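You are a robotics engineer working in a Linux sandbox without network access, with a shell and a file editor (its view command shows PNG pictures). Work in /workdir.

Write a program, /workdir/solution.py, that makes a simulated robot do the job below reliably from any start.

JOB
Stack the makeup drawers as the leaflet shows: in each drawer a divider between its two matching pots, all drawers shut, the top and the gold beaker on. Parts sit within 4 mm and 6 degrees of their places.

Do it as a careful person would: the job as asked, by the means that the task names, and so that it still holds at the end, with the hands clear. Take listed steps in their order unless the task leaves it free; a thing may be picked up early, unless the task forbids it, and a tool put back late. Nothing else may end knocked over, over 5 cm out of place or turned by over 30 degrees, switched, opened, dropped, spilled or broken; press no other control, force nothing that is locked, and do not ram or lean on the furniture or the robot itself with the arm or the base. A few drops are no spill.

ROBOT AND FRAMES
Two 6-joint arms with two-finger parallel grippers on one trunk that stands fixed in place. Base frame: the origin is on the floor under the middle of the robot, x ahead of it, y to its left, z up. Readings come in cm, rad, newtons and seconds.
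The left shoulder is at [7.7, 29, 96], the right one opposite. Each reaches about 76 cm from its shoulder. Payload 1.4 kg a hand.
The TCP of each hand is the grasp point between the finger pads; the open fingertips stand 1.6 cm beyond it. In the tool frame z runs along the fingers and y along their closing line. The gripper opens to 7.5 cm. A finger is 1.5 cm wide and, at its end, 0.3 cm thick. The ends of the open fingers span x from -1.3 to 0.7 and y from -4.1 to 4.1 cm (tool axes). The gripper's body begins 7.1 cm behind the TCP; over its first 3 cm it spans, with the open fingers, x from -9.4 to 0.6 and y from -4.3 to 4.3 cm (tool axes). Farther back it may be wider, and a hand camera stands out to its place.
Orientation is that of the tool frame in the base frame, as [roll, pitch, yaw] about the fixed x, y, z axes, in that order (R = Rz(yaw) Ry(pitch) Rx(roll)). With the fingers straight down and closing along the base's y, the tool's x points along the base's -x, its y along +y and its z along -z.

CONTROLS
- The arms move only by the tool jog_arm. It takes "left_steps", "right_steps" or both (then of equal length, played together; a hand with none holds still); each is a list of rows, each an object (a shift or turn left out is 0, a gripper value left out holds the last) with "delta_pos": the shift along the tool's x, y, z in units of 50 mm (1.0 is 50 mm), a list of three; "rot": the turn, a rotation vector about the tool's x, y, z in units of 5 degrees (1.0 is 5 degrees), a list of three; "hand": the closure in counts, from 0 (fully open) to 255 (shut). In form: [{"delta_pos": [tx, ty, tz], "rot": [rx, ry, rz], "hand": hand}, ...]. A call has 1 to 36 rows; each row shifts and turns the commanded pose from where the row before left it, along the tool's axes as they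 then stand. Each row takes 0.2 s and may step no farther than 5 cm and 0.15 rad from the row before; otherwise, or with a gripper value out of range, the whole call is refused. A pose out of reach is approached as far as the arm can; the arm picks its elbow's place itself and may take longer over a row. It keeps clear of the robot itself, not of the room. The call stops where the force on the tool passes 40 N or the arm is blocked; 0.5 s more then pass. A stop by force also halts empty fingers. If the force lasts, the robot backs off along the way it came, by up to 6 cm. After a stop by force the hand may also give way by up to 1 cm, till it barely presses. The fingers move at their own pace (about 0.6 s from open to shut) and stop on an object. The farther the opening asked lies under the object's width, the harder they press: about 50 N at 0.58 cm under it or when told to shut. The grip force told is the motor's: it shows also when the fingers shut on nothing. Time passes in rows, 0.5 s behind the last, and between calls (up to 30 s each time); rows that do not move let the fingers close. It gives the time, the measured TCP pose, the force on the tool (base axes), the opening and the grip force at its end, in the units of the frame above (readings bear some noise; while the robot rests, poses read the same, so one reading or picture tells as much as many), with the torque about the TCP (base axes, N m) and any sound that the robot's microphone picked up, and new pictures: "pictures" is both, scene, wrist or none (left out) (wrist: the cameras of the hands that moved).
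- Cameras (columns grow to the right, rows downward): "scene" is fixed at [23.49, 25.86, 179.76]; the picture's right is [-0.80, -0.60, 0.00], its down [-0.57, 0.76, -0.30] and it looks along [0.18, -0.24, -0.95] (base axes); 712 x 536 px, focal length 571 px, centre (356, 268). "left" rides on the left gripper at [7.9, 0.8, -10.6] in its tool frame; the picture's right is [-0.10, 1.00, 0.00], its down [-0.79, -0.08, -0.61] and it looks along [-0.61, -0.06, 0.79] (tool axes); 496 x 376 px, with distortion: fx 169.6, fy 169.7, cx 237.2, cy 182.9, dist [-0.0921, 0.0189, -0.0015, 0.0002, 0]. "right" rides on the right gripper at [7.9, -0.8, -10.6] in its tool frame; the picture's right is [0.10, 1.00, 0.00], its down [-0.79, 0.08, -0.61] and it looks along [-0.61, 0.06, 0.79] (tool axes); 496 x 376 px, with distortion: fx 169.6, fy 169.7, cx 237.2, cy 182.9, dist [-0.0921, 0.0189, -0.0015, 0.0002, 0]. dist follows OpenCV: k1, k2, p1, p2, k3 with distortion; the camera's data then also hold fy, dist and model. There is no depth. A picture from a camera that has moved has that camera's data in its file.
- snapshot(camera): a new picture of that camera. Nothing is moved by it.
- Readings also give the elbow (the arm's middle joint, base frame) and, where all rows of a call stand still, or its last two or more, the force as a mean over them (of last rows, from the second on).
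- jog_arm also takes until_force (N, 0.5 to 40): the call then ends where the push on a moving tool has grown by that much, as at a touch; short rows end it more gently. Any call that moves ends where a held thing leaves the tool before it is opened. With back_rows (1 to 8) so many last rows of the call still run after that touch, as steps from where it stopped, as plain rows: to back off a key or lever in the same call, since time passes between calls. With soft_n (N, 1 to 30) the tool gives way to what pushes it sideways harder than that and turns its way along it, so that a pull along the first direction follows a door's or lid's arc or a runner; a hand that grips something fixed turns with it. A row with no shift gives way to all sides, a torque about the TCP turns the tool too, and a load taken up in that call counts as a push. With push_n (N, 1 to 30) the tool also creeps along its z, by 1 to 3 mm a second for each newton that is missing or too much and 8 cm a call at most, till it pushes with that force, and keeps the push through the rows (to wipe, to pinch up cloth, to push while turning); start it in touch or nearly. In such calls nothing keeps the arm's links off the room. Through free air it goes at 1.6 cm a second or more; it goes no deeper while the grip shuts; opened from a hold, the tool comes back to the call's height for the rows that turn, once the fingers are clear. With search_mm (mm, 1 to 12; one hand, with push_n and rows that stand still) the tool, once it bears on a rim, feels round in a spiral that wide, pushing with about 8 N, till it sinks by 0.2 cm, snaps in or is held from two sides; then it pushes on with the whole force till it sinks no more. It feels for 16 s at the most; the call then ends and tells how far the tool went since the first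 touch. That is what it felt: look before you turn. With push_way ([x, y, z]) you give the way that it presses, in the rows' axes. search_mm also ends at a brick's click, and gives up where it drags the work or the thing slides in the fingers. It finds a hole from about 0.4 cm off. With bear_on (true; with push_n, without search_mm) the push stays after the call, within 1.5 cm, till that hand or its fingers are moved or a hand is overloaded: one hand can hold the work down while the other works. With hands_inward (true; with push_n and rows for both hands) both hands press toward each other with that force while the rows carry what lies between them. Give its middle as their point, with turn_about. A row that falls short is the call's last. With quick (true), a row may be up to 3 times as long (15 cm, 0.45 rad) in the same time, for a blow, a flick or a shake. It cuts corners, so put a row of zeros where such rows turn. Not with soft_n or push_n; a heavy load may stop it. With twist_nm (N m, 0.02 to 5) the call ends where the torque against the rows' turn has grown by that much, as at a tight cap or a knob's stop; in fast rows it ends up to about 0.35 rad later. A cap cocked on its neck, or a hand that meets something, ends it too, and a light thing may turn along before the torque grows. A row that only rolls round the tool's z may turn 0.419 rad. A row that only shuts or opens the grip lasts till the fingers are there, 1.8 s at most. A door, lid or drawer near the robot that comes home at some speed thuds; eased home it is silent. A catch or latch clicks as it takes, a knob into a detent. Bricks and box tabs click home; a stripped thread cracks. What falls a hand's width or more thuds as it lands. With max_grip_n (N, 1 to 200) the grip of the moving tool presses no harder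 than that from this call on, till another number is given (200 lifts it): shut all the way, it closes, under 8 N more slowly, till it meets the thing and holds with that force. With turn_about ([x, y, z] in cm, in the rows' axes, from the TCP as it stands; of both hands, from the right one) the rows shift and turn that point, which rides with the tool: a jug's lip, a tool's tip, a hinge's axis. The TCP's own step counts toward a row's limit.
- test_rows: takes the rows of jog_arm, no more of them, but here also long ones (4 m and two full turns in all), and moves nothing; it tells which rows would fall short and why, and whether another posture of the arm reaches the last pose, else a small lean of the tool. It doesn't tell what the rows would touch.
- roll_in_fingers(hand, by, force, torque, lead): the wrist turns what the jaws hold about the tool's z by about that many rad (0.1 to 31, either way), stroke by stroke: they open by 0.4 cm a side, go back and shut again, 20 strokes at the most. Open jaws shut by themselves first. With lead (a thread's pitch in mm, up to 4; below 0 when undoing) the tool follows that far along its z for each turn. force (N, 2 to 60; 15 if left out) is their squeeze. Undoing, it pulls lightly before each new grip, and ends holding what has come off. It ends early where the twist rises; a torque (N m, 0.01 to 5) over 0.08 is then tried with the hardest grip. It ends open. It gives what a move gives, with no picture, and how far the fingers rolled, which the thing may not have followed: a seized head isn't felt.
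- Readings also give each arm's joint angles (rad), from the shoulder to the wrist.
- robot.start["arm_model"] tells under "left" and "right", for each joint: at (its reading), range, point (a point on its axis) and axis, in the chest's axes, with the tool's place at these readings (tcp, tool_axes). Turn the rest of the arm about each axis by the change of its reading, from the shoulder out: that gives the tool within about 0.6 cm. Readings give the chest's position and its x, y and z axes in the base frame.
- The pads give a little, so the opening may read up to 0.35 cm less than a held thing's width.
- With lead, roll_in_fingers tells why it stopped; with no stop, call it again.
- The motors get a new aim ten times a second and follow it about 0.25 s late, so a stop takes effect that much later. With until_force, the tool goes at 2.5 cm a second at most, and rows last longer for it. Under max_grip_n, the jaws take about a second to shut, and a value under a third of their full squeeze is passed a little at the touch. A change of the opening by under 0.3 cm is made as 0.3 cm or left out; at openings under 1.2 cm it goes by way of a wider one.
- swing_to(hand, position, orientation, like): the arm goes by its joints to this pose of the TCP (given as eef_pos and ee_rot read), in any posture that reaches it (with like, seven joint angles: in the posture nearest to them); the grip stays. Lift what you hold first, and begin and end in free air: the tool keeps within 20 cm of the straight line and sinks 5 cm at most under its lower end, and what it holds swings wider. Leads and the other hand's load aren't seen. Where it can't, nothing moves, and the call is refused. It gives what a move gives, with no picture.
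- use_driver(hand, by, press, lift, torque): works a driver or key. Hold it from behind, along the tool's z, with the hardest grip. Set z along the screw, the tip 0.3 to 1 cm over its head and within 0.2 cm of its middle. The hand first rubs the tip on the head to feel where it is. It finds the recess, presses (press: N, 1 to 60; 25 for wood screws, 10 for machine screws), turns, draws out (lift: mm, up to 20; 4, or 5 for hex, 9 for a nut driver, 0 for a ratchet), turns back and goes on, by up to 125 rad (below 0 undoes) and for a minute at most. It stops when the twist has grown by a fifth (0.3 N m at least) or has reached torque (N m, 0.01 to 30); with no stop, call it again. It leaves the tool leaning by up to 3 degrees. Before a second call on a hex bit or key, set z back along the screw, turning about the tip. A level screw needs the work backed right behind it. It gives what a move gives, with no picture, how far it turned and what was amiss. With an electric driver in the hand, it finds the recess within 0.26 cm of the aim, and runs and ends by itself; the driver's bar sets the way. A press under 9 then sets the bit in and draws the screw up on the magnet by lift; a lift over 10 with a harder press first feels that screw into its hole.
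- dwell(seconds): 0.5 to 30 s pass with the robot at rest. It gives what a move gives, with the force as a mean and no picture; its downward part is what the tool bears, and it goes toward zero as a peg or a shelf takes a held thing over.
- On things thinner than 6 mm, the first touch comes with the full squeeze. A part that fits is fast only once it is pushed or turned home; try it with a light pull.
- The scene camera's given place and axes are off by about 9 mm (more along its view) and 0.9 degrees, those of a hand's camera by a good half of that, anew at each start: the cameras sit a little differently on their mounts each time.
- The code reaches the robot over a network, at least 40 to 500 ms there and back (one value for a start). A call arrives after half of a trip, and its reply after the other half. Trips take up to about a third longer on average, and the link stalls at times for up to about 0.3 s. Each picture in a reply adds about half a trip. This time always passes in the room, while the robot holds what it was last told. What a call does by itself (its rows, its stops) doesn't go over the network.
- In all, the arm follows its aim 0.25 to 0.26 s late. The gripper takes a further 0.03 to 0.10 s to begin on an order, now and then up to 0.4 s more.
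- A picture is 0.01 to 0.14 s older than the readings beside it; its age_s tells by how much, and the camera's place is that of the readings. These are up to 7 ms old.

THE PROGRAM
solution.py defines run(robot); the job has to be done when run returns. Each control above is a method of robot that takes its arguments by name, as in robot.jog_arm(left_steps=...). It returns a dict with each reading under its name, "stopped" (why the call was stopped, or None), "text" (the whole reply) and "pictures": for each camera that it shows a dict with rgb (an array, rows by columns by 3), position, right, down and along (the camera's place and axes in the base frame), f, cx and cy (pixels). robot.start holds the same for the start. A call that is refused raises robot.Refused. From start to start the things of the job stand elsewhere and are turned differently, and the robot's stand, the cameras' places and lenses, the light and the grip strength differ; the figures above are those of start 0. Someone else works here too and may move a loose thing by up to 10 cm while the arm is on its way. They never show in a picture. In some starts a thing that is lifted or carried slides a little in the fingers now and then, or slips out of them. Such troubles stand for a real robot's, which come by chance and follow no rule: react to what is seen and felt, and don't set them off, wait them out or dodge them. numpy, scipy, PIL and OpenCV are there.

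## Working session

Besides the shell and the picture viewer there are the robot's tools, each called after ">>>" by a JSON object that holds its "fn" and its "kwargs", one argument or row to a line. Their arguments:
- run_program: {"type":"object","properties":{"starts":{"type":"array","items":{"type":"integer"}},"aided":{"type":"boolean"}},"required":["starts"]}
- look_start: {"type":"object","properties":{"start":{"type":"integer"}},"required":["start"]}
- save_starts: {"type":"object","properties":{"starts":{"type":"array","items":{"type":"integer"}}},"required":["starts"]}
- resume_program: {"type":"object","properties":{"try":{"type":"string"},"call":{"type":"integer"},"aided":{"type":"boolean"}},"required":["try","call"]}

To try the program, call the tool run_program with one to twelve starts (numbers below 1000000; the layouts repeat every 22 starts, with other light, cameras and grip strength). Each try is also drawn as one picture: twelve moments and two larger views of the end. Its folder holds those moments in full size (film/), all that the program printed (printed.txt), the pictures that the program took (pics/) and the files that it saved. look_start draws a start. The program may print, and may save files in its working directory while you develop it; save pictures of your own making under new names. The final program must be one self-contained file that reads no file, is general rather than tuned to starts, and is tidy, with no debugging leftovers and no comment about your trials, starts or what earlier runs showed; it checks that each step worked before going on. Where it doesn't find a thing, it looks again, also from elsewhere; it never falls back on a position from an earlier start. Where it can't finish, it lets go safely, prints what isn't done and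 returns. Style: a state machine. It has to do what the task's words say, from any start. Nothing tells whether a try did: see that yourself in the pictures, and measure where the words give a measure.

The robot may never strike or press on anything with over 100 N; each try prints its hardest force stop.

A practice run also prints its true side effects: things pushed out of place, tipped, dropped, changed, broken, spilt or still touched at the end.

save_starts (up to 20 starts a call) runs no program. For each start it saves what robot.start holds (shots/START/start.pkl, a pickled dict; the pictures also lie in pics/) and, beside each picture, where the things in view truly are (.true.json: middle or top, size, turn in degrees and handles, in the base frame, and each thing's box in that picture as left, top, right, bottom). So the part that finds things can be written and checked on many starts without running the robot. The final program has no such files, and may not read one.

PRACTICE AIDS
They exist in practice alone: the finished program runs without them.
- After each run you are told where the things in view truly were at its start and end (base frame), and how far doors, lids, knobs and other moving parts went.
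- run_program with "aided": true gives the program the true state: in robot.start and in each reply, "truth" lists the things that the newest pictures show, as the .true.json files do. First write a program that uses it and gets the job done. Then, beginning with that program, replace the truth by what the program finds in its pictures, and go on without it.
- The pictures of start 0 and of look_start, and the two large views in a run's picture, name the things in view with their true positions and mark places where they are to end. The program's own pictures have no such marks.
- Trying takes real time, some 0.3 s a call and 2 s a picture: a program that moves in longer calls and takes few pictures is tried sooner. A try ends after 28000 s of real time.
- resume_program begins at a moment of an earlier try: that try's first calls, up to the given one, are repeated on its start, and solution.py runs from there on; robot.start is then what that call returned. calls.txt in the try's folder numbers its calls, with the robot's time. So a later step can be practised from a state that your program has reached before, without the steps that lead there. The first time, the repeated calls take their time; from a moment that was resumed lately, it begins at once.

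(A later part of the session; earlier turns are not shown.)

```bash
cd /workdir && cat src/b_view.py src/c_arm.py
```

```text
# ---------------------------------------------------------------------------------- pictures

EDGE_BLURS = (6, 4, 2.5, 1.3)
EDGE_BINS = 12
EDGE_NOISE = 1.0
MAT_COLOUR = np.float32([116, 132, 112])
# The least and the greatest hue, saturation and brightness.
COLOURS = {'yellow': ((39, 0.35, 0.15), (66, 1, 9)), 'blue': ((190, 0.25, 0.15), (230, 1, 9)),
           'pink': ((315, 0.18, 0.25), (355, 0.65, 9)), 'wood': ((25, 0.345, 0.1), (39, 0.7, 9)),
           'gold': ((14, 0.58, 0.02), (50, 1, 9)), 'brass': ((22, 0.33, 0.1), (62, 1, 9)),
           'white': ((0, 0, 0.42), (360, 0.17, 9)), 'black': ((0, 0, 0), (360, 0.5, 0.3)),
           'green': ((80, 0.08, 0.2), (150, 0.3, 9))}


class View:
    """One picture with its lens, and the searches for edges and colours in it."""

    def __init__(self, picture):
        self.image = self.balanced(picture['rgb'].astype(np.float32))
        self.size = np.array(self.image.shape[1::-1])
        self.focal = np.array([picture['f'], picture.get('fy', picture['f'])])
        self.middle = np.array([picture['cx'], picture['cy']])
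        self.distortion = list(picture.get('dist', (0, 0, 0, 0)))[:4]
        axes = np.array([picture['right'], picture['down'], picture['along']]).T
        self.told = pose(nearest_rotation(axes), picture['position'])
        self.covered = np.zeros(self.image.shape[:2], np.uint8)
        self.hsv = cv2.cvtColor(cv2.GaussianBlur(self.image, (0, 0), 0.7) / 255, cv2.COLOR_RGB2HSV)
        self.ridges, self.maps, self.masks = None, {}, {}
        self.random = np.random.default_rng(0)

    @staticmethod
    def balanced(image):
        """The picture with its colour cast and brightness set by the green mat."""
        small = cv2.resize(image, None, fx=0.25, fy=0.25, interpolation=cv2.INTER_AREA)
        mat = cv2.inRange(cv2.cvtColor(small / 255, cv2.COLOR_RGB2HSV), (55, 0.07, 0.25), (185, 0.35, 0.95)) > 0
        return image * (MAT_COLOUR / np.median(small[mat], axis=0)) if mat.mean() > 0.008 else image

    def project(self, points):
        """Pixels of points that are given in the camera's frame."""
        depth = np.maximum(points[..., 2], 0.5)
        x, y = points[..., 0] / depth, points[..., 1] / depth
        k1, k2, p1, p2 = self.distortion
        r2 = x * x + y * y
        scale = 1 + r2 * (k1 + k2 * r2) + 2 * (p1 * y + p2 * x)
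        return np.stack([x * scale + p2 * r2, y * scale + p1 * r2], -1) * self.focal + self.middle

    def rays(self, pixels):
        lens = np.array([[self.focal[0], 0, self.middle[0]], [0, self.focal[1], self.middle[1]], [0, 0, 1]])
        flat = cv2.undistortPoints(np.float64(pixels).reshape(-1, 1, 2), lens, np.float64(self.distortion))
        return np.c_[flat[:, 0], np.ones(len(flat))]

    def cells(self, pixels):
        cell = np.clip(pixels + 0.5, 0, self.size - 1).astype(int)
        return cell[..., 1], cell[..., 0]

    def shows(self, points):
        pixels = self.project(points)
        inside = (pixels > 5).all(-1) & (pixels < self.size - 6).all(-1) & (points[..., 2] > 2.5)
        return inside & (self.covered[self.cells(pixels)] == 0)

    def cover(self, points):
        """Leaves the outline of these points out of all searches."""
        hull = cv2.convexHull(np.clip(self.project(points), -2000, 2000).round().astype(np.int32))
        cv2.fillConvexPoly(self.covered, hull, 1)
        cv2.polylines(self.covered, [hull], True, 1, 5)

    def colour_mask(self, colour):
        if colour not in self.masks:
            self.masks[colour] = cv2.inRange(self.hsv, *np.float64(COLOURS[colour]))
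        return self.masks[colour]

    def has_colour(self, colour, points):
        return self.colour_mask(colour)[self.cells(self.project(points))] > 0

    def normals(self, points, directions):
        pixels = self.project(points)
        along = self.project(points + 0.05 * directions) - pixels
        along /= length(along)[..., None] + 1e-9
        return pixels, along[..., ::-1] * (1, -1)

    def edge_map(self, blur):
        """For each direction, how near each pixel is to an edge that runs that way."""
        if self.ridges is None:
            light = np.log(cv2.GaussianBlur(self.image, (0, 0), 0.8) + 12)
            light = 1.5 * light - 0.92 * light.mean(2, keepdims=True)
            dx, dy = (cv2.Sobel(light, cv2.CV_32F, i, 1 - i) / 8 for i in (1, 0))
            even, odd = (dx * dx - dy * dy).sum(2), 2 * (dx * dy).sum(2)
            power, angle = np.hypot(even, odd), np.arctan2(odd, even) / 2
            row, column = np.indices(power.shape, dtype=np.float32)
            strength = power / (power + 0.04 ** 2) * (self.covered == 0)
            for way in (-1, 1):
                strength *= power >= cv2.remap(power, column + way * np.cos(angle), row + way * np.sin(angle),
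                                               cv2.INTER_LINEAR)
            self.ridges = [strength * np.cos(angle - k * np.pi / EDGE_BINS) ** 16 for k in range(EDGE_BINS)]
        if blur not in self.maps:
            disc = cv2.getStructuringElement(cv2.MORPH_ELLIPSE, (2 * int(blur) + 1,) * 2)
            maps = np.array([cv2.GaussianBlur(cv2.dilate(ridge, disc), (0, 0), 0.6 * blur) for ridge in self.ridges])
            self.maps[blur] = maps - 0.6 * maps.mean(0)
        return self.maps[blur]

    def edge_bins(self, points, directions):
        normal = self.normals(points, directions)[1]
        return np.round(np.arctan2(normal[..., 1], normal[..., 0]) / np.pi * EDGE_BINS).astype(int) % EDGE_BINS

    def edge_score(self, points, bins, blur):
        return self.edge_map(blur)[(bins, *self.cells(self.project(points)))].mean(-1)

    def pixel_jacobian(self, T, points):
        """How the pixels of a body at T move with a twist in its own frame (n x 2 x 6)."""
        pixels = self.project(carry(T @ from_twist(np.eye(7, 6) * 1e-4), points))
        return np.moveaxis(pixels[:6] - pixels[6], 0, -1) / 1e-4

    def seek(self, T, points, directions, cov):
        """The twist, likely under cov, that best lays a body's edges on the picture's. A wide search."""
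        chosen = self.random.permutation(len(points))[:140]
        points, directions, root = points[chosen], directions[chosen], np.linalg.cholesky(cov)
        moves = (self.pixel_jacobian(T, points) @ root).reshape(-1, 6)
        stiffness = moves.T @ moves / len(points)
        doubt = np.sqrt(np.trace(stiffness))
        if doubt < 1.2:
            return np.zeros(6)
        bins = self.edge_bins(carry(T, points), directions @ T[:3, :3].T)
        trials = self.random.normal(size=(int(np.clip(250 * doubt, 500, 5000)), 6)) * 1.2
        trials[0] = 0
        for blur in np.repeat([blur for blur in EDGE_BLURS if blur < max(doubt, 2.6)], 2):
            score = self.edge_score(carry(T @ from_twist(trials @ root.T), points), bins, blur)
            best = trials[np.argsort(0.004 * (trials ** 2).sum(1) - score)[:30]]
            scatter = np.linalg.cholesky(np.linalg.inv(stiffness / (0.35 * blur) ** 2 + 4 * np.eye(6)))
            trials = np.repeat(best, int(np.clip(3 * doubt, 15, 50)), 0)
            trials = np.vstack([best, trials + self.random.normal(size=trials.shape) @ scatter.T])
        return root @ best[0]

    def nearest_edges(self, pixels, normals, reach):
        """How far along each normal the next edge lies, and its contrast."""
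        offsets = np.arange(-reach - 1, reach + 1.01, 0.5)
        profile = 0
        for aside in (-1.5, 0, 1.5):
            where = (pixels + aside * normals[:, ::-1] * (1, -1))[:, None] + normals[:, None] * offsets[:, None]
            profile = profile + cv2.remap(self.image, where.astype(np.float32), None, cv2.INTER_CUBIC) / 3
        slope, offsets = length(profile[:, 2:] - profile[:, :-2]), offsets[2:-2]
        before, here, after = slope[:, :-2], slope[:, 1:-1], slope[:, 2:]
        merit = ((here > before) & (here >= after)) * np.sqrt(here) * np.exp(-0.5 * (offsets / (0.6 * reach)) ** 2)
        pick = np.arange(len(pixels)), merit.argmax(1)
        between = (before - after)[pick] / np.minimum((before - 2 * here + after)[pick], -1e-6) / 4
        return offsets[pick[1]] + np.clip(between, -0.25, 0.25), here[pick] * (merit[pick] > 0)

    def refine(self, T, points, directions, cov, twist):
        """Fits a body's edges closely. Returns its twist from T and that twist's covariance."""
        prior = np.linalg.inv(cov)
        for reach in (3, 3, 2, 2, 2):
            now = T @ from_twist(twist)
            pixels, normals = self.normals(carry(now, points), directions @ now[:3, :3].T)
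            miss, contrast = self.nearest_edges(pixels, normals, reach)
            slopes = np.einsum('ni,nij->nj', normals, self.pixel_jacobian(now, points))
            trust = np.clip((contrast - 4) / 20, 0, 1) ** 2 / EDGE_NOISE ** 2
            step = np.zeros(6)
            for _ in range(4):
                weights = trust / (1 + ((miss - slopes @ step) / (0.25 * reach)) ** 2)
                after = np.linalg.inv(prior + slopes.T @ (slopes * weights[:, None]))
                step = after @ (slopes.T @ (weights * miss) - prior @ twist)
            twist = twist + step
        return twist, after



# ---------------------------------------------------------------------------------- arms

FINGERS_DOWN = np.diag([-1.0, 1.0, -1.0])
FULL_OPENING = 7.5


# One finger as rings of corners from its tip back, with its pad in the plane y = 0.
FINGER = np.array([[(front, 0, z), (min(front, 0.55), thick, z), (back, 0.2, z), (back, 0, z)]
                   for z, front, back, thick in ((1.65, 0.4, -0.75, 0.2), (-1.35, 0.75, -3.1, 0.55),
                                                 (-5.1, 0.9, -5.6, 2.2))])


def fingers(points, opening):
    """Points of one finger, placed on both fingers of the tool."""
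    return np.stack([(points + Y * opening / 2) * (1, side, 1) for side in (-1, 1)])


def hand_points(opening):
    """Points on the fingers, the gripper's body and the camera, in the tool's frame."""
    along = np.r_[0:1:7j, 1.25:2:4j]
    rings = np.apply_along_axis(lambda values: np.interp(along, range(3), values), 0, FINGER)
    across = np.linspace(0, 1, 5)[:, None, None, None]
    finger = (rings[:, :2] * (1 - across) + rings[:, :1:-1] * across).reshape(-1, 3)
    body = patch(np.r_[-9.4:0.9:9j], np.r_[-4.4:4.4:8j], -6.6)
    for z in (-8.5, -10.5, -13, -16):
        body += patch((-9.4, 0.9), np.r_[-4.4:4.4:6j], z) + patch((-7, -4.4, -2), (-4.4, 4.4), z)
    camera = [point for z in (-9.6, -12.8) for point in patch((3, 5, 7, 8.5, 10), (-2, 0, 2), z)]
    return np.vstack([*fingers(finger, opening), body, camera])


class Stopped(Exception):
    """A move could not be made to its end."""


class Linkage:
    """Kinematics of one arm. Angles count from the posture with upright upper arm and fingers down."""

    AXES = np.array([Z, Y, Y, Y, X, Z])

    def __init__(self, start, side):
        model, joints = start['arm_model'][side], [0, 1, 3, 4, 5, 6]
        upright = np.array([0, 0, 1, 1, 1, 0]) * np.pi / 2
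        chest = pose(np.array(start['chest axes']).T, start['chest position'])
        moved, points, signs = chest, [], []
        for joint, reading, own_axis in zip(joints, upright, self.AXES):
            point, axis = np.array(model['point'][joint]), np.array(model['axis'][joint])
            points.append(carry(moved, point[None])[0])
            signs.append(np.sign(moved[:3, :3] @ axis @ own_axis))
            rotation = spin(axis / length(axis), reading - model['at'][joint])
            moved = moved @ pose(rotation, point - rotation @ point)
        points[4] = points[5] = np.r_[points[5][:2], points[4][2]]
        self.foot = points[0]
        self.links = np.diff(points + [carry(moved, np.array([model['tcp']]))[0]], axis=0)
        self.limits = np.sort((np.array(model['range'])[joints] - upright[:, None]) * np.c_[signs])

    def forward(self, angles):
        """The tool's pose, and the twist that each joint gives it per rad."""
        T, twists = pose(place=self.foot), []
        for axis, rotation, link in zip(self.AXES, turn(self.AXES * np.c_[angles]), self.links):
            along = T[:3, :3] @ axis
            twists.append(np.r_[np.cross(T[:3, 3], along), along])
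            T = T @ pose(rotation, rotation @ link)
        return T @ pose(FINGERS_DOWN), np.array(twists).T

    def solve(self, T):
        """Joint angles for tool poses, and how much farther the arm could stretch."""
        neck, upper, fore, hand, _, tool = self.links
        rotation = T[..., :3, :3] @ FINGERS_DOWN
        wrist = T[..., :3, 3] - rotation @ tool - self.foot
        heading = np.arctan2(wrist[..., 1], wrist[..., 0])
        cos, sin = np.cos(heading)[..., None], np.sin(heading)[..., None]
        ahead = cos * rotation[..., 0, :] + sin * rotation[..., 1, :]
        aside = cos * rotation[..., 1, :] - sin * rotation[..., 0, :]
        pitch = np.arctan2(ahead[..., 2], rotation[..., 2, 2])
        out = length(wrist[..., :2]) - neck[0] - hand[2] * np.sin(pitch)
        up = wrist[..., 2] - neck[2] - hand[2] * np.cos(pitch)
        a, b, span = length(upper), length(fore), np.hypot(out, up)
        bend = np.arccos(np.clip((span ** 2 - a * a - b * b) / (2 * a * b), -1, 1))
        shoulder = np.arctan2(out, up) - np.arctan2(b * np.sin(bend), a + b * np.cos(bend))
        elbow = bend - np.arctan2(fore[0], fore[2])
        angles = np.stack([heading, shoulder, elbow, pitch - shoulder - elbow,
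                           -np.arcsin(np.clip(aside[..., 2], -1, 1)),
                           np.arctan2(aside[..., 0], aside[..., 1])], -1)
        return angles, a + b - span


class Arm:
    """One arm: sends it rows, and tells where its tool and camera truly are."""

    USUAL_ANGLES = np.array([0, 0.55, -0.2, -0.55, 0, 0])
    USUAL_FRICTION = np.array([0.14, 0.4, 0.16, 0.17, 0.24, 0.16]) * DEG
    PLAY = 0.125 * DEG

    def __init__(self, robot, side, estimate):
        self.robot, self.side, self.estimate = robot, side, estimate
        self.linkage = Linkage(robot.start, side)
        # Joint errors are an offset, a gain and a ripple, plus a drift that changes with each move.
        self.joint_slot = estimate.add(np.r_[2, 2, 2, 2.5, 2.5, 2.5, [1.2] * 6, [0.3] * 12] * DEG)
        self.drift_slot = estimate.add(np.full(6, 0.1 * DEG))
        self.foot_slot = estimate.add(spread(0.8, 0.5))
        self.mount_slot = estimate.add(spread(1.0, 0.4))
        self.reading = self.aim = self.pose_in(robot.start)
        self.angles = self.linkage.solve(self.reading)[0]
        self.opening = robot.start[side + '_width']
        self.mount = inverse(self.reading) @ View(robot.start['pictures'][side]).told
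        self.lag = 0.0
        self.sag, self.friction = 0.25 * DEG * np.eye(6)[1], self.USUAL_FRICTION
        self.held = None

    def pose_in(self, reply):
        rotation = Rotation.from_euler('xyz', reply[self.side + '_ee_rot']).as_matrix()
        return pose(rotation, reply[self.side + '_eef_pos'])

    def joint_terms(self, angles):
        return np.stack([np.ones_like(angles), angles - self.USUAL_ANGLES, np.sin(2 * angles), np.cos(2 * angles)], -2)

    def joint_errors(self, angles):
        mean = self.estimate.mean
        smooth = (self.joint_terms(angles) * mean[self.joint_slot].reshape(4, 6)).sum(-2)
        return smooth + mean[self.drift_slot] + self.lag * np.eye(6)[0]

    def foot_error(self):
        foot = pose(place=self.linkage.foot)
        return foot @ from_twist(self.estimate.mean[self.foot_slot]) @ inverse(foot)

    def locate(self):
        """The true pose of the tool, and its Jacobian in the filter."""
        T, twists = self.linkage.forward(self.angles + self.joint_errors(self.angles))
        by_term = np.hstack([twists * terms for terms in self.joint_terms(self.angles)])
        jacobian = self.estimate.jacobian(self.joint_slot, by_term)
        jacobian[:, self.drift_slot], jacobian[:, self.foot_slot] = twists, adjoint(pose(place=self.linkage.foot))
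        return self.foot_error() @ T, jacobian

    @property
    def tool(self):
        return self.locate()[0]

    def camera(self):
        T, jacobian = self.locate()
        T = T @ self.mount @ from_twist(self.estimate.mean[self.mount_slot])
        jacobian[:, self.mount_slot] = adjoint(T)
        return T, jacobian

    def angles_for(self, goals):
        """What the joints read when the tool is truly at the goals, and the slack to the limits of reach."""
        true, spare = self.linkage.solve(inverse(self.foot_error()) @ goals)
        angles = true - self.joint_errors(true - self.joint_errors(true))
        low, high = self.linkage.limits.T
        return angles, np.minimum(np.minimum(angles - low, high - angles).min(-1), spare / 12)

    def take_in(self, reply):
        self.reading = self.pose_in(reply)
        self.opening = reply[self.side + '_width']
        angles = self.linkage.solve(self.reading)[0]
        keep = np.exp(-np.abs(angles - self.angles).sum() / 0.6)
        jitter = np.hypot([0.06, 0.04, 0.04, 0.05, 0.05, 0.08], 0.1 * (1 - keep)) * DEG
        self.estimate.fade(self.drift_slot, 0.8 * keep, np.diag(jitter ** 2))
        self.lag = np.clip(self.lag - (angles[0] - self.angles[0]), -self.PLAY, self.PLAY)
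        self.angles = angles

    def play(self, aims, opening=None, look=False, **options):
        """Runs through commanded poses, a row or more for each. Returns the last reply."""
        rows = []
        for far in list(aims) + [aims[-1]] * look:
            for aim in line(self.aim, far, 4.5, 0.14):
                twist = to_twist(inverse(self.aim) @ aim)
                rows.append({'delta_pos': (twist[:3] / 5).tolist(), 'rot': (twist[3:] / DEG / 5).tolist()})
                self.aim = aim
        if opening is not None:
            rows[0]['hand'] = int(round(255 * (1 - min(opening, FULL_OPENING) / FULL_OPENING)))
        while rows:
            now, rows = rows[:36], rows[36:]
            if look and not rows:
                options['pictures'] = 'wrist'
            reply = self.robot.jog_arm(**{self.side + '_steps': now}, **options)
            self.take_in(reply)
            if reply['stopped']:
                self.aim = self.reading
                raise Stopped(reply['stopped'])
        return reply

    def follow(self, goals, learn=0.35, **options):
        """Moves the tool through true poses, leading each joint by its sag, friction and play.

        In free air the given share of the miss at the end is learnt; in touch it should be 0.
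        """
        angles, slack = self.angles_for(np.array(goals))
        if slack[-1] < -0.02 or slack.min() < -0.2:
            raise Stopped('out of reach')
        ways = np.tanh(np.diff(angles, axis=0, prepend=[self.angles]) * len(goals) / (0.1 * DEG))
        angles[:, 0] += np.abs(ways[:, 0]) * self.lag + ways[:, 0] * self.PLAY
        reply = self.play([self.linkage.forward(row)[0] for row in angles - self.sag + ways * self.friction], **options)
        miss = np.clip(self.angles - angles[-1], -2.5 * DEG, 2.5 * DEG)
        self.sag = self.sag + learn * miss
        self.friction = np.clip(self.friction - min(learn, 1 - learn) / 3 * miss * ways[-1],
                                0.6 * self.USUAL_FRICTION, 2 * self.USUAL_FRICTION)
        return reply

    def grip(self, opening, **options):
        return self.play([self.aim], opening=opening, **options)
```

```bash
cd /workdir && cat src/d_world.py
```

```text
# ---------------------------------------------------------------------------------- what is where

DRAWER_COLOURS = ('yellow', 'blue', 'pink')
TABLE_GRID = np.stack(np.meshgrid(np.arange(12, 80, 0.5), np.arange(-66, 66, 0.5), MAT_TOP), -1).reshape(-1, 3)
SLIDE = spread((0.05, 0.01, 0.05), np.array([0.1, 0.6, 0.1]))
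GOOD_MATCH = 0.22
SURE_MATCH = 0.3
CLEAR_MATCH = 0.42
KNOB_AND_SIDES = np.array([patch(np.r_[-0.25, 0, 0.25] + x, (-5.2, -5, -4.8), 1.65) for x in (0, -1.3, 1.3)])
MODEL_ERROR = np.diag(spread(0.015, 0.1) ** 2)


class Part:
    """A part of the job. Its pose is kept relative to its holder: an arm, the tower's base or the room."""

    def __init__(self, kind, colour, estimate):
        self.kind, self.colour, self.shape, self.estimate = kind, colour, SHAPES[kind], estimate
        self.name = f'{colour} {kind}'
        self.patches = [(colour if name == 'own' else name, points) for name, points in self.shape.patches.items()]
        self.slot = estimate.add(np.zeros(6))
        self.holder = self.rest = None
        self.facing = self.merit = 0.0

    @property
    def found(self):
        return self.rest is not None

    @property
    def relative(self):
        return self.rest @ from_twist(self.estimate.mean[self.slot])

    @property
    def pose(self):
        return self.locate()[0]

    def locate(self):
        T, jacobian = self.holder.locate() if self.holder else (np.eye(4), np.zeros((6, len(self.estimate.mean))))
        T = T @ self.relative
        jacobian[:, self.slot] = adjoint(T)
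        return T, jacobian

    def put(self, T, sd, holder=None):
        self.holder, self.rest = holder, inverse(holder.locate()[0]) @ T if holder else T
        self.estimate.reset(self.slot, sd)

    def forget(self):
        self.holder, self.rest, self.merit = None, None, 0.0

    def doubt(self, sd, frame=np.eye(4)):
        """Allows for an unseen move, with standard deviations in a frame on the part."""
        self.estimate.fade(self.slot, 1, adjoint(frame) @ np.diag(np.square(sd)) @ adjoint(frame).T)

    def relabel(self, angle):
        """Turns the part's own axes about its upright."""
        self.rest = self.rest @ pose(spin(Z, angle))
        self.estimate.remap(self.slot, adjoint(pose(spin(Z, -angle))))

    def turn_round(self):
        self.facing *= -1
        self.relabel(np.pi)


class World:
    """The parts, and how pictures improve what is known of them and of the cameras."""

    def __init__(self, robot):
        self.robot, self.estimate = robot, Filter()
        self.arms = [Arm(robot, side, self.estimate) for side in ('left', 'right')]
        self.scene_slot = self.estimate.add(spread((0.9, 0.9, 1.5), 0.9))
        self.scene_told = View(robot.start['pictures']['scene']).told
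        self.mat_rays = None
        kinds = [('base', 'wood'), ('top', 'wood'), ('frame', 'wood'), ('frame', 'wood')]
        kinds += [('drawer', colour) for colour in DRAWER_COLOURS] + [('beaker', 'gold')]
        kinds += [('pot', colour) for colour in DRAWER_COLOURS * 2] + [('rack', 'black')] + [('divider', 'white')] * 3
        self.parts = [Part(kind, colour, self.estimate) for kind, colour in kinds]
        self.base, self.rack = self.parts[0], self.parts[-4]

    def known(self):
        return [part for part in self.parts if part.found]

    def scene_camera(self):
        T = self.scene_told @ from_twist(self.estimate.mean[self.scene_slot])
        return T, self.estimate.jacobian(self.scene_slot, adjoint(T))

    # The mat

    def find_mat(self, view):
        green = cv2.morphologyEx(view.colour_mask('green'), cv2.MORPH_OPEN, np.ones((5, 5)))
        table = np.zeros_like(green)
        table[view.cells(view.project(carry(inverse(view.told), TABLE_GRID)))] = 1
        green &= cv2.dilate(table, np.ones((9, 9)))
        _, labels, stats, _ = cv2.connectedComponentsWithStats(green)
        pieces = [i for i in range(1, len(stats)) if stats[i, 4] > 0.05 * stats[1:, 4].max()]
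        if pieces:
            self.mat_rays = view.rays(cv2.convexHull(cv2.findNonZero(np.isin(labels, pieces).astype(np.uint8))))

    def on_mat(self, shape, T, margin):
        """Whether the whole foot of a shape stands on the mat, for one pose or for each of many."""
        eye = self.scene_camera()[0]
        rays = self.mat_rays @ eye[:3, :3].T
        rim = eye[:2, 3] + rays[:, :2] * (MAT_TOP - eye[2, 3]) / rays[:, 2:]
        middle, size, angle = cv2.minAreaRect(rim.astype(np.float32))
        mat = pose(spin(Z, angle * DEG), (*middle, 0))
        return (np.abs(carry(inverse(mat) @ T, shape.foot)[..., :2]) < np.array(size) / 2 - margin).all((-1, -2))

    def lay(self, part, T, sd, turn_sd):
        """Notes a part as standing near T: level if it is all on the mat, else perhaps over the mat's edge."""
        level = self.on_mat(part.shape, T, 0.3)
        racked = part.kind == 'divider' and self.rack.found and length((T - self.rack.pose)[:2, 3]) < 5.5
        foot = MAT_TOP + 0.4 * racked - 0.3 * (not level)
        height, tilt = (0.04, 0.25) if level else (0.3, 4)
        part.put(pose(spin(Z, yaw_of(T)), (*T[:2, 3], foot)), spread((sd, sd, height), np.r_[tilt, tilt, turn_sd]))

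    # Following parts by their edges

    def in_sight(self, view, eye, part, T, points=None):
        """Which of a part's points, by default those on its edges, a camera can see if the part stands at T."""
        shape, viewpoint = part.shape, (inverse(T) @ eye)[:3, 3]
        points, seen = (shape.points, shape.edges_from(viewpoint)) if points is None else (points, True)
        seen = seen & view.shows(carry(inverse(eye) @ T, points)) & ~shape.hides(points, viewpoint, -0.02)
        for other in self.known():
            if other is not part and seen.any():
                back = inverse(other.pose)
                if length((back @ T)[:3, 3]) < 24:
                    seen[seen] = ~other.shape.hides(carry(back @ T, points[seen]), (back @ eye)[:3, 3], 0.03)
        return seen

    def colour_share(self, view, eye, part, T):
        """How far the part shows the colours that it should have. Its own colour counts the most."""
        result = 1.0
        for (colour, points), least in zip(part.patches, (0.25, 0.75)):
            points = points[self.in_sight(view, eye, part, T, points + 0.05 * Z)]
            if len(points) > 2:
                share = view.has_colour(colour, carry(inverse(eye) @ T, points)).mean()
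                result *= min(1, least + 1.5 * (1 - least) * share)
        return result

    def relation(self, camera, part):
        """The part's pose in the camera's frame, with the Jacobian and covariance of its twist."""
        (eye, eye_jacobian), (T, jacobian) = camera(), part.locate()
        jacobian = adjoint(inverse(T)) @ (jacobian - eye_jacobian)
        return inverse(eye) @ T, jacobian, self.estimate.spread_of(jacobian) + MODEL_ERROR

    def fit(self, view, eye, part, T, cov):
        """Looks for the part near the pose T. Returns its twist from there, the covariance and a merit."""
        shape, relative = part.shape, inverse(eye) @ T
        seen = self.in_sight(view, eye, part, T)
        if seen.sum() < shape.fewest:
            return None
        twist = view.seek(relative, shape.points[seen], shape.directions[seen], cov)
        if length(twist) > 0.2:
            seen = self.in_sight(view, eye, part, T @ from_twist(twist))
        if seen.sum() < shape.fewest:
            return None
        points, directions = shape.points[seen], shape.directions[seen]
        twist, after = view.refine(relative, points, directions, cov, twist)
        relative = relative @ from_twist(twist)
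        points, directions = carry(relative, points), directions @ relative[:3, :3].T
        merit = view.edge_score(points, view.edge_bins(points, directions), EDGE_BLURS[-1])
        return twist, after, merit * self.colour_share(view, eye, part, eye @ relative)

    def knob_evidence(self, view, eye, part, T):
        """From -1 to 1, how clearly a drawer at T shows a brass knob that stands out. 0 if that place is hidden."""
        if not self.in_sight(view, eye, part, T, np.vstack(KNOB_AND_SIDES[1:]) - 0.3 * Z).all():
            return 0
        points = carry(inverse(eye) @ T, KNOB_AND_SIDES)
        colours = np.log(view.image[view.cells(view.project(points))].mean(1) + 12)
        colours -= 0.7 * colours.mean(1, keepdims=True)
        contrast = length(colours[1:] - colours[0]).min()
        return np.clip((contrast - 0.13) / 0.1, -1, float(view.has_colour('brass', points[0]).any()))

    def front_evidence(self, view, eye, part, T, merit):
        """How much a picture speaks for the part standing at T, and not the other way round."""
        reverse = T @ pose(spin(Z, np.pi))
        if part.kind == 'drawer':
            knobs = self.knob_evidence(view, eye, part, T) - self.knob_evidence(view, eye, part, reverse)
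            return 0.2 * knobs * (merit > SURE_MATCH)
        result = self.fit(view, eye, part, reverse, np.diag(spread(0.1, 1) ** 2))
        return merit - result[2] if result and max(merit, result[2]) > SURE_MATCH else 0

    def follow(self, view, camera, part):
        """Improves the estimates by one part in one picture. Returns how well it matched, None if not in sight."""
        _, jacobian, cov = self.relation(camera, part)
        result = self.fit(view, camera()[0], part, part.pose, cov)
        if result is None:
            return None
        twist, after, merit = result
        if part.shape.turns == 1 and not part.holder and part.facing < 0.5:
            part.facing += self.front_evidence(view, camera()[0], part, part.pose @ from_twist(twist), merit)
            if part.facing < -0.05:
                part.turn_round()
                return self.follow(view, camera, part)
        if merit > GOOD_MATCH:
            self.estimate.absorb(jacobian, cov, twist, after)
        part.merit = max(merit, part.merit - 0.1) if merit > GOOD_MATCH else merit
        return merit

    def align(self, view, camera):
        """Roughly corrects a camera's pose by all standing parts at once."""
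        eye = camera()[0]
        sight = [(part, self.in_sight(view, eye, part, part.pose)) for part in self.known()
                 if not isinstance(part.holder, Arm) and length(part.pose[:3, 3] - eye[:3, 3]) < 48]
        if sum(seen.sum() for _, seen in sight) < 100:
            return
        anchor = max(sight, key=lambda pair: pair[1].sum())[0]
        relative, jacobian, cov = self.relation(camera, anchor)
        if np.trace(cov[:3, :3]) < 0.45 ** 2:
            return
        moves = [(inverse(anchor.pose) @ part.pose, part.shape, seen) for part, seen in sight]
        points = np.vstack([carry(T, shape.points[seen]) for T, shape, seen in moves])
        directions = np.vstack([shape.directions[seen] @ T[:3, :3].T for T, shape, seen in moves])
        twist = view.seek(relative, points, directions, cov)
        after = np.linalg.inv(np.linalg.inv(cov) + np.diag(spread(0.25, 0.8) ** -2))
        self.estimate.absorb(jacobian, cov, twist, after)

    def hand_view(self, arm, reply):
        """The picture of an arm's camera, with the gripper left out."""
        view = View(reply['pictures'][arm.side])
        to_eye = inverse(arm.camera()[0]) @ arm.tool
        for piece in (FINGER[:2], FINGER[1:]):
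            for finger in fingers(piece.reshape(-1, 3), arm.opening):
                view.cover(carry(to_eye, finger))
        view.cover(carry(to_eye, np.array([(x, y, z) for x, y in oblong(3.2, 6.2, (-2.2, 0)) for z in (-5.4, -16)])))
        return view

    def find_fingers(self, arm, reply):
        """Measures where the camera sits on the gripper by the outline of the open fingers."""
        view = View(reply['pictures'][arm.side])
        share = np.linspace(0.03, 0.97, 14)[:, None, None]
        starts, ends = FINGER[[0, 0, 1, 1], [1, 3, 1, 3]], FINGER[[1, 1, 2, 2], [1, 3, 1, 3]]
        points = fingers((starts + (ends - starts) * share).reshape(-1, 3), arm.opening).reshape(-1, 3)
        directions = fingers(np.tile(ends - starts, (len(share), 1)), 0).reshape(-1, 3)
        directions /= length(directions)[:, None]
        (eye, eye_jacobian), (tool, jacobian) = arm.camera(), arm.locate()
        jacobian = adjoint(inverse(tool)) @ (jacobian - eye_jacobian)
        cov, relative = self.estimate.spread_of(jacobian) + np.diag(spread(0.04, 0.01) ** 2), inverse(eye) @ tool
        twist, after = view.refine(relative, points, directions, cov, view.seek(relative, points, directions, cov))
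        self.estimate.absorb(jacobian, cov, twist, after)

    def observe(self, view, camera):
        """Follows all parts that a picture shows, the nearest first. Returns how well each matched."""
        self.align(view, camera)
        eye = camera()[0][:3, 3]
        near = sorted(self.known(), key=lambda part: length(part.pose[:3, 3] - eye) - part.shape.size[0])
        merits = {part: self.follow(view, camera, part) for part in near if length(part.pose[:3, 3] - eye) < 36}
        self.drop_doubles()
        return merits

    def drop_doubles(self):
        """Forgets the less certain of two loose parts that are thought to be in one place."""
        loose = sorted((part for part in self.known() if not part.holder), key=lambda part: part.merit)
        for weak, strong in itertools.combinations(loose, 2):
            if weak.found and weak.shape is strong.shape and length((weak.pose - strong.pose)[:3, 3]) < 2:
                weak.forget()

    def look(self, arm, reply):
        """Takes in the picture that came with a move. Returns it, and how well each part matched."""
        view, held = self.hand_view(arm, reply), arm.held
        if held:
            held.doubt(SLIDE, inverse(held.relative))
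        merits = self.observe(view, arm.camera)
        if held and (merits[held] or 0) < SURE_MATCH:
            held.doubt(10 * SLIDE, inverse(held.relative))
            merits[held] = self.follow(view, arm.camera, held)
        return view, merits

    # Finding parts anywhere on the table

    def free_places(self, view, eye, part):
        """The places on the table that show the part's colour and are not taken by another part."""
        tops = carry(inverse(eye), TABLE_GRID + part.shape.patches['own'][0, 2] * Z)
        coloured = (view.shows(tops) & view.has_colour(part.colour, tops)).reshape(264, -1).astype(np.float32)
        near = cv2.blur(coloured, (5, 5)).ravel() > (0.12 if part.kind == 'divider' else 0.4)
        places = TABLE_GRID[near & (length(tops) < 0.22 * view.focal[0] + 15)]
        # Black and white are too common around the mat to be looked for there.
        places = places[self.on_mat(SHAPES['pot'], pose(place=places), 0 if part.colour in ('black', 'white') else -16)]
        for other in self.known():
            if other is not part and not isinstance(other.holder, Arm) and {other.kind, part.kind} != {'rack', 'divider'}:
                places = places[(np.abs(carry(inverse(other.pose), places)[:, :2]) > other.shape.size[:2] + 0.8).any(1)]
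        return places

    def free_slots(self, part):
        slots = [self.rack.pose @ shift(x, 0, 0.4) for x in RACK_SLOTS if self.rack.found and part.kind == 'divider']
        others = [other for other in self.known() if other.kind == 'divider' and other is not part]
        return [T for T in slots if all(length((other.pose - T)[:3, 3]) > 1.5 for other in others)]

    def guesses(self, view, eye, part):
        """The few poses on the table at which the picture looks most like the part."""
        shape, to_eye, places = part.shape, inverse(eye), self.free_places(view, eye, part)
        yaws = np.arange(0, 360 / shape.turns, 7.5 if shape.turns < 24 else 360) * DEG
        poses = pose(spin(Z, yaws)[:, None], places).reshape(-1, 4, 4)
        shares = [view.has_colour(colour, carry(to_eye @ poses, points)).mean(-1) for colour, points in part.patches]
        order = np.argsort(-sum(shares))
        order = order[shares[0][order] > 0.5][:8000]
        poses, share = poses[order], sum(shares)[order]
        upper = np.flatnonzero(shape.points[:, 2] >= shape.patches['own'][0, 2] - 0.01)
        upper = upper[::len(upper) // 70 + 1]
        points = carry(to_eye @ poses, shape.points[upper])
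        bins = view.edge_bins(points, shape.directions[upper] @ np.swapaxes((to_eye @ poses)[:, :3, :3], 1, 2))
        poses = poses[np.argsort(-view.edge_score(points, bins, 2.5) - 0.4 * share)]
        best = []
        while len(poses) and len(best) < 8:
            best.append(poses[0])
            poses = poses[(length(poses[:, :3, 3] - poses[0, :3, 3]) > 2) | (poses[:, :3, 0] @ poses[0, :3, 0] < 0.8)]
        return best

    def best_match(self, view, eye, part, guesses):
        results = [(0, None)]
        for T in guesses:
            tilt = 1 if self.on_mat(part.shape, T, 0.3) else 4
            result = self.fit(view, eye, part, T, np.diag(spread((0.35, 0.35, 0.6), np.r_[tilt, tilt, 4]) ** 2))
            if result:
                results.append((result[2], T @ from_twist(result[0])))
        return max(results, key=lambda result: result[0])

    def search(self, view, camera, part, anywhere=False):
        """Searches a picture for a part. Notes it where it matches better than where it was thought to be.

        Dividers are looked for in the rack, and anywhere else only on request.
        """
        eye, least = camera()[0], max(SURE_MATCH, part.merit + 0.05)
        if part is self.rack and not any(other.kind == 'divider' for other in self.known()):
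            part.shape = SHAPES['rack']
        guesses = self.free_slots(part) if part.kind == 'divider' else self.guesses(view, eye, part)
        merit, T = self.best_match(view, eye, part, guesses)
        if merit < least and part.kind == 'divider' and anywhere:
            least = max(least, CLEAR_MATCH)
            merit, T = self.best_match(view, eye, part, self.guesses(view, eye, part))
        if part is self.rack:
            part.shape = SHAPES['bare rack']
        seen = merit >= least and self.in_sight(view, eye, part, T)
        if np.sum(seen) < part.shape.fewest:
            return False
        self.lay(part, T, 2.5, 10)
        relative, jacobian, cov = self.relation(camera, part)
        self.estimate.absorb(jacobian, cov, *view.refine(relative, part.shape.points[seen], part.shape.directions[seen],
                                                         cov, to_twist(inverse(part.pose) @ T)))
        # What was seen only from afar still has to be seen from near.
        part.merit = min(merit, 0.36 if length(T[:3, 3] - eye[:3, 3]) > 36 else 1)
        part.facing = 0.5 * self.front_evidence(view, eye, part, T, merit) if part.shape.turns == 1 else 0.0
        if part.facing < 0:
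            part.turn_round()
        return True
```

```bash
cd /workdir && cat src/e_plan.py
```

```text
# ---------------------------------------------------------------------------------- planning

TILTS = np.array([-12, 0, 10, 19, 28, 37, 46, 55]) * DEG
WEDGE = 19 * DEG
PICK_LIFT = 5.5
SPOT_GRID = np.arange(28, 62, 2.5), np.arange(-45, 50, 2.5), np.arange(0, 360, 15) * DEG


class Grips:
    """Ways to hold a kind of part: tool poses in the part's frame, each with its width and a cost.

    A hold is the point of the part's top that is gripped, the side that the camera is on in degrees,
    the width and the depth of the grip, and its cost. Each is tried with the tool tilted in its plane.
    """

    def __init__(self, holds, squeeze):
        poses, widths, costs = [], [], []
        for (top, heading, width, depth, cost), tilt in itertools.product(holds, TILTS):
            rotation = spin(Z, heading * DEG - np.pi) @ spin(Y, -tilt) @ FINGERS_DOWN
            on_pad = np.array([-0.15, 0, 1.65]) - 0.6 * depth * np.array([np.sin(WEDGE), 0, np.cos(WEDGE)])
            poses.append(pose(rotation, top - 0.4 * depth * Z - rotation @ on_pad))
            widths.append(width)
            costs.append(cost + ((tilt - 14 * DEG) / (22 * DEG)) ** 2)
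        self.poses, self.widths, self.costs, self.squeeze = np.array(poses), np.array(widths), np.array(costs), squeeze


def frame_holds(top, side_cost):
    return ([((0, 3.95, top), heading, 0.6, 2.8, 0) for heading in (0, 180)]
            + [((x, 3.95, top), heading, 0.6, 2.8, 2.5) for x, heading in ((3.5, 0), (-3.5, 180))]
            + [((x, y, top), heading, 1.2, 2.8, side_cost) for x in (-6.5, 6.5)
               for y, heading in ((0.4, 90), (-0.4, -90))])


def round_holds(top, width, depth):
    return [((0, 0, top), heading, width, depth, 0.3 + 0.3 * np.sin(heading * DEG)) for heading in range(0, 360, 15)]


GRIPS = {
    'base': Grips(frame_holds(PLINTH + LEVEL, 1.5), 60),
    'frame': Grips(frame_holds(LEVEL, 0.3), 45),
    'drawer': Grips([((x, y, 3.6), heading, 0.26, 2.3, 0.7 * ((x > 0) == (heading == 0)))
                     for x in (-2.5, 2.5) for y in (-3.75, 3.75) for heading in (0, 180)]
                    + [((x, 0, 3.6), heading, 0.26, 2.3, 0.3) for x in (-5.65, 5.65) for heading in (90, -90)], 40),
    'top': Grips([((0, 0, 3.8), heading, 0.55, 1.8, 0) for heading in (90, -90)]
                 + [((0, 0, 3.8), heading, 5.9, 1.8, 7) for heading in (0, 180)], 40),
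    'divider': Grips([((0, 0, 3.1), heading, 0.4, 1.6, cost) for heading, cost in ((90, 2.5), (-90, 0))], 40),
    'pot': Grips(round_holds(2.7, 3.8, 1.6), 25),
    'beaker': Grips(round_holds(7.0, 4.3, 2.5), 20),
}


# A drawer comes down a little open, and a divider with its back end first.
LEAD_INS = {'drawer': shift(y=-0.4), 'divider': pose(spin(X, -4 * DEG), (0, -0.17, 0.25))}


class Step:
    """One part of the leaflet: its seat on the part below, and the height at which it first meets that part."""

    def __init__(self, kind, colour, support=None, seat=np.eye(4), mouth=0.0):
        self.kind, self.name, self.support, self.seat, self.mouth = kind, f'{colour} {kind}', support, seat, mouth
        self.in_tower = support.in_tower @ seat if support else seat
        self.lead_in = LEAD_INS.get(kind, np.eye(4))
        self.put_down_cost = 25 if kind == 'divider' else 6
        self.leeway = {'drawer': 0.25, 'pot': 0.3}.get(kind, 0.6)
        self.part, self.done = None, False

    def __str__(self):
        return f'{self.name} at {self.in_tower[2, 3]:.0f} cm'

    @property
    def hover(self):
        return self.mouth + (2.8 if self.kind in ('drawer', 'divider', 'pot', 'beaker') else 2)


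def leaflet():
    steps = [Step('base', 'wood')]
    frame, foot = steps[0], PLINTH
    for colour in DRAWER_COLOURS:
        drawer = Step('drawer', colour, frame, shift(0, -0.32, foot + FRAME_FLOOR), LEVEL - FRAME_FLOOR)
        steps += [drawer, Step('divider', 'white', drawer, shift(z=DRAWER_FLOOR), 3.3)]
        steps += [Step('pot', colour, drawer, shift(x, 0, DRAWER_FLOOR), 3.3) for x in (-2.88, 2.88)]
        kind = 'top' if colour == DRAWER_COLOURS[-1] else 'frame'
        frame, foot = Step(kind, 'wood', frame, shift(z=foot + LEVEL), 0.8), 0
        steps.append(frame)
    return steps + [Step('beaker', 'gold', frame, shift(-3.3, 0, 0.6), 0.7)]


class Transfer:
    """A plan for one arm to take a part with one grip, to its seat or to a spot on the mat."""

    def __init__(self, cost, arm, part, grip, relabel, spot=None):
        grips = GRIPS[part.kind]
        self.cost, self.arm, self.part, self.relabel, self.spot = cost, arm, part, relabel, spot
        self.grip, self.width, self.squeeze = grips.poses[grip], grips.widths[grip], grips.squeeze


def overlap(points, obstacles, margin):
    """How far each set of points would have to rise to clear the obstacles, given as (shape, pose)."""
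    depths = [shape.depth_in(carry(inverse(T), points), margin).max(-1) for shape, T in obstacles]
    return np.max(depths + [MAT_TOP - points[..., 2].min(-1)], axis=0)


def cheapest(costs, count):
    """The indices of the least of the finite costs, in rising order."""
    order = np.argsort(costs, axis=None)[:min(count, np.isfinite(costs).sum())]
    return list(zip(*np.unravel_index(order, costs.shape)))


def crowding(points, obstacles):
    """The cost of what is in the way of a hand with these points."""
    obstacles = [(shape, T) for shape, T in obstacles if length(T[:2, 3] - points[0, :2]) < 26]
    if overlap(points, obstacles, 0.15) > 0:
        return np.inf
    return 1.5 * sum(overlap(points, obstacles, margin) > -0.3 for margin in (0.5, 1.0))


def gap(shape, T, other_shape, other):
    """The free room between the outline of a shape, at one or many poses, and that of another."""
    rooms = []
    for relative, own, far in ((inverse(other) @ T, other_shape, shape), (inverse(T) @ other, shape, other_shape)):
        rooms.append(np.abs(relative[..., :2, 3]) - own.size[:2] - np.abs(relative[..., :2, :2]) @ far.size[:2])
    return np.max(rooms, axis=(0, -1))


class Planner:
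    """Chooses the tower's site, the arm and grip for each part, and paths over what is on the table."""

    def __init__(self, world, steps):
        self.world, self.steps, self.site = world, steps, None
        self.seat_costs = {step: self.seat_cost(step) for step in steps}

    def seat_cost(self, step):
        """The grips' costs, infinite where the hand would meet the tower at the part's seat."""
        grips, stand = GRIPS[step.kind], shift(z=MAT_TOP)
        tower = [(SHAPES[earlier.kind], stand @ earlier.in_tower) for earlier in self.steps[:self.steps.index(step)]]
        points = np.array([carry(stand @ step.in_tower @ grip, hand_points(width + 0.9))
                           for grip, width in zip(grips.poses, grips.widths)])
        return (grips.costs + np.where(overlap(points, tower, 0.3) < -0.15, 0, np.inf)
                + 1.0 * (overlap(points, tower, 0.6) > -0.3))

    def obstacles(self, skip):
        return [(part.shape, part.pose) for part in self.world.known() if part is not skip]

    @staticmethod
    def reach_cost(arm, tools, lift):
        slack = np.minimum(arm.angles_for(tools)[1], arm.angles_for(raised(tools, lift))[1])
        return np.where(slack > 0.06, np.square(np.clip(0.3 - slack, 0, None) / 0.16), np.inf)

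    def pick_costs(self, arm, part, T, careful=True):
        """For each grip, what it costs to take the part from the pose T, and which of its like turns is best."""
        grips, angles = GRIPS[part.kind], np.arange(part.shape.turns) * 2 * np.pi / part.shape.turns
        tools = T @ pose(spin(Z, angles))[:, None] @ grips.poses
        costs = self.reach_cost(arm, tools, PICK_LIFT) + 0.15 * arm.angles_for(tools)[0][..., 5] ** 2
        if careful:
            others, worked_out = self.obstacles(part), {}
            for index in zip(*np.nonzero(np.isfinite(costs))):
                key = tuple(tools[index][:3].round(2).ravel() + 0.0)
                if key not in worked_out:
                    points = carry(tools[index], hand_points(self.opening(part, grips.widths[index[1]])))
                    worked_out[key] = np.inf if overlap(points, [(part.shape, T)], 0.1) > 0 else crowding(points, others)
                costs[index] += worked_out[key]
        return costs.min(0), angles[costs.argmin(0)]

    def opening(self, part, width):
        """How far the fingers open around a part: less inside the tower than on the mat."""
        return min(width + (1.1 if part.holder is self.world.base else 1.6), FULL_OPENING)

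    def place_costs(self, arm, step, goals):
        costs = np.full(goals.shape[:-2] + self.seat_costs[step].shape, np.inf)
        usable = np.isfinite(self.seat_costs[step])
        tools = goals[..., None, :, :] @ GRIPS[step.kind].poses[usable]
        costs[..., usable] = self.reach_cost(arm, tools, step.hover) + self.seat_costs[step][usable]
        return costs

    def free_spots(self, part, xs, ys, yaws):
        """Poses on the mat for a part (places x yaws), with the room that is left around each."""
        places = np.array(list(itertools.product(xs, ys, [MAT_TOP])))
        spots = pose(spin(Z, yaws), places[:, None])
        taken = self.obstacles(part)
        if self.site is not None and part is not self.world.base:
            taken.append((SHAPES['base'], self.site))
        room = np.min([gap(part.shape, spots, shape, T) for shape, T in taken], axis=0)
        return spots, np.where(self.world.on_mat(part.shape, spots, 0.8), room, -1)

    def rough_cost(self, steps, parts, sites):
        """The least cost of sharing out like parts among their seats, for each site of the tower."""
        costs = {}
        for step in steps:
            places = {arm: self.place_costs(arm, step, sites @ step.in_tower) for arm in self.world.arms}
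            indirect = [place.min(-1) + 1.5 * step.put_down_cost for place in places.values()]
            for part in parts:
                direct = [(place + self.pick_costs(arm, part, part.pose, not step.support)[0]).min(-1)
                          for arm, place in places.items()]
                costs[step, part] = np.min(direct + indirect, axis=0)
        return np.min([sum(costs[pair] for pair in zip(steps, order)) for order in itertools.permutations(parts)], 0)

    def choose_site(self):
        """Puts the tower where all its parts can be brought at the least cost."""
        sites, room = self.free_spots(self.world.base, np.arange(30, 56, 1.5), np.arange(-20, 22, 2.0),
                                      np.arange(-180, 180, 15) * DEG)
        sites, room = sites[room > 1.2], room[room > 1.2]
        total = 0.7 * np.clip(6 - room, 0, None) ** 2 + 3 * (1 + sites[:, 1, 0])
        for name in dict.fromkeys(step.name for step in self.steps):
            hopeful = total < total.min(initial=np.inf) + 25
            total, sites = total[hopeful], sites[hopeful]
            total = total + self.rough_cost([step for step in self.steps if step.name == name],
                                            [part for part in self.world.known() if part.name == name], sites)
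        self.site_cost = total.min(initial=np.inf)
        if np.isfinite(total).any():
            self.site = sites[total.argmin()]
        return self.site is not None

    def goal(self, step):
        return step.support.part.pose @ step.seat if step.support else self.site

    def transfer(self, step, parts):
        """The cheapest way to bring one of these parts to its seat, or to where it can be gripped anew."""
        places = {arm: self.place_costs(arm, step, self.goal(step)) for arm in self.world.arms}
        picks = {(arm, part): self.pick_costs(arm, part, part.pose) for arm in self.world.arms for part in parts}
        plans = []
        for (arm, part), (pick, relabels) in picks.items():
            grip = (pick + places[arm]).argmin()
            plans.append(Transfer((pick + places[arm])[grip], arm, part, grip, relabels[grip]))
        if min(plan.cost for plan in plans) > step.put_down_cost + 2:
            plans += [self.put_down(step, arm, part, *pick, places) for (arm, part), pick in picks.items()
                      if np.isfinite(pick[0]).any()]
        later = [other for other in self.steps if other.name == step.name and other is not step and not other.done]
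        rest = {part: self.rough_cost(later, [other for other in parts if other is not part], self.world.base.pose)
                for part in parts}
        best = min(plans, key=lambda plan: plan.cost + min(rest[plan.part], 99))
        return best if np.isfinite(best.cost) else None

    def put_down(self, step, arm, part, pick, relabels, places):
        """The best spot on the mat from which a second grip can take the part on."""
        grips = GRIPS[part.kind]
        spots, room = self.free_spots(part, *SPOT_GRID)
        free = room > 1.2

        def best_grip(hand, costs):
            usable = np.argsort(costs)[:min(24, np.isfinite(costs).sum())]
            total = np.full(room.shape + costs.shape, np.inf)
            reach = self.reach_cost(hand, spots[free][:, None] @ grips.poses[usable], PICK_LIFT)
            total[(*(index[:, None] for index in np.nonzero(free)), usable)] = reach + costs[usable]
            return total.min(-1), total.argmin(-1)

        first, grip = best_grip(arm, pick + grips.costs)
        second = np.min([best_grip(hand, costs)[0] for hand, costs in places.items()], axis=0)
        second = np.tile(second.reshape(len(spots), part.shape.turns, -1).min(1), part.shape.turns)
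        way = length(spots[..., :2, 3] - part.pose[:2, 3])
        total = step.put_down_cost + first + second + 0.3 * np.clip(5 - room, 0, None) ** 2 + 0.02 * way
        best = Transfer(np.inf, arm, part, 0, 0)
        for index in cheapest(total, 200):
            if total[index] > best.cost - 1:
                break
            spot, chosen = spots[index], grip[index]
            points = carry(spot @ grips.poses[chosen], hand_points(grips.widths[chosen] + 1.1))
            cost = total[index] + crowding(points, self.obstacles(part))
            if cost < best.cost:
                cost += min((self.pick_costs(hand, part, spot)[0] + costs).min() for hand, costs in places.items())
                cost -= second[index]
            if cost < best.cost:
                best = Transfer(cost, arm, part, chosen, relabels[chosen], spot)
        return best

    def can_seat(self, arm, step):
        """Whether the arm can bring its load to the seat, the way it lies in the fingers now."""
        tool = self.goal(step) @ inverse(arm.held.relative)
        tower = [(done.part.shape, done.part.pose) for done in self.steps if done.done]
        return (min(arm.angles_for(raised(tool, np.array([0, step.hover])))[1]) > 0.02
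                and overlap(carry(tool, hand_points(arm.opening + 0.5)), tower, 0) < 0.1)

    def spot_for_load(self, arm):
        """The nearest free spot on the mat where an arm can set down what it holds."""
        spots, room = self.free_spots(arm.held, *SPOT_GRID)
        tools, points = spots @ inverse(arm.held.relative), hand_points(arm.opening + 1.1)
        cost = (self.reach_cost(arm, tools, PICK_LIFT) + np.where(room > 1.2, 0, np.inf)
                + 0.3 * np.clip(5 - room, 0, None) ** 2 + 0.05 * length(spots[..., :2, 3] - arm.held.pose[:2, 3]))
        options = cheapest(cost, 300)
        for index in options:
            cost[index] += crowding(carry(tools[index], points), self.obstacles(arm.held))
        best = min(options, key=cost.__getitem__, default=None)
        return spots[best] if best and np.isfinite(cost[best]) else None

    def path(self, arm, goal, clearance=1.8):
        """Tool poses from where an arm is to a goal, carrying its load just over all that lies between."""
        start = arm.tool
        first, last = arm.linkage.solve(start)[0], arm.linkage.solve(goal)[0]
        count = int(max(np.abs(last - first).max() / 0.1, length(goal[:3, 3] - start[:3, 3]) / 2.2)) + 1
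        ramp = np.r_[0, 0.1, 0.4, 0.9:count + 0.1, count + 0.4, count + 0.7, count + 0.8]
        shares = ramp / ramp[-1]
        tools = np.array([arm.linkage.forward(first + (last - first) * share)[0] for share in shares])
        tools[:, 2, 3] = start[2, 3] + (goal[2, 3] - start[2, 3]) * shares
        points = hand_points(arm.opening)
        if arm.held:
            points = np.vstack([points, carry(arm.held.relative, arm.held.shape.underside)])
        needed = overlap(carry(tools, points), self.obstacles(arm.held), 1.2) + clearance
        way = np.r_[0, np.cumsum(length(np.diff(carry(tools, points[::20]), axis=0)).max(-1))]
        lifts = np.clip((needed - 0.8 * np.clip(np.abs(way - way[:, None]) - 2.5, 0, None)).max(1), 0, None)
        tools = raised(tools, lifts)
        return line(start, tools[0], 1.0) + list(tools) + line(tools[-1], goal, 1.0)
```

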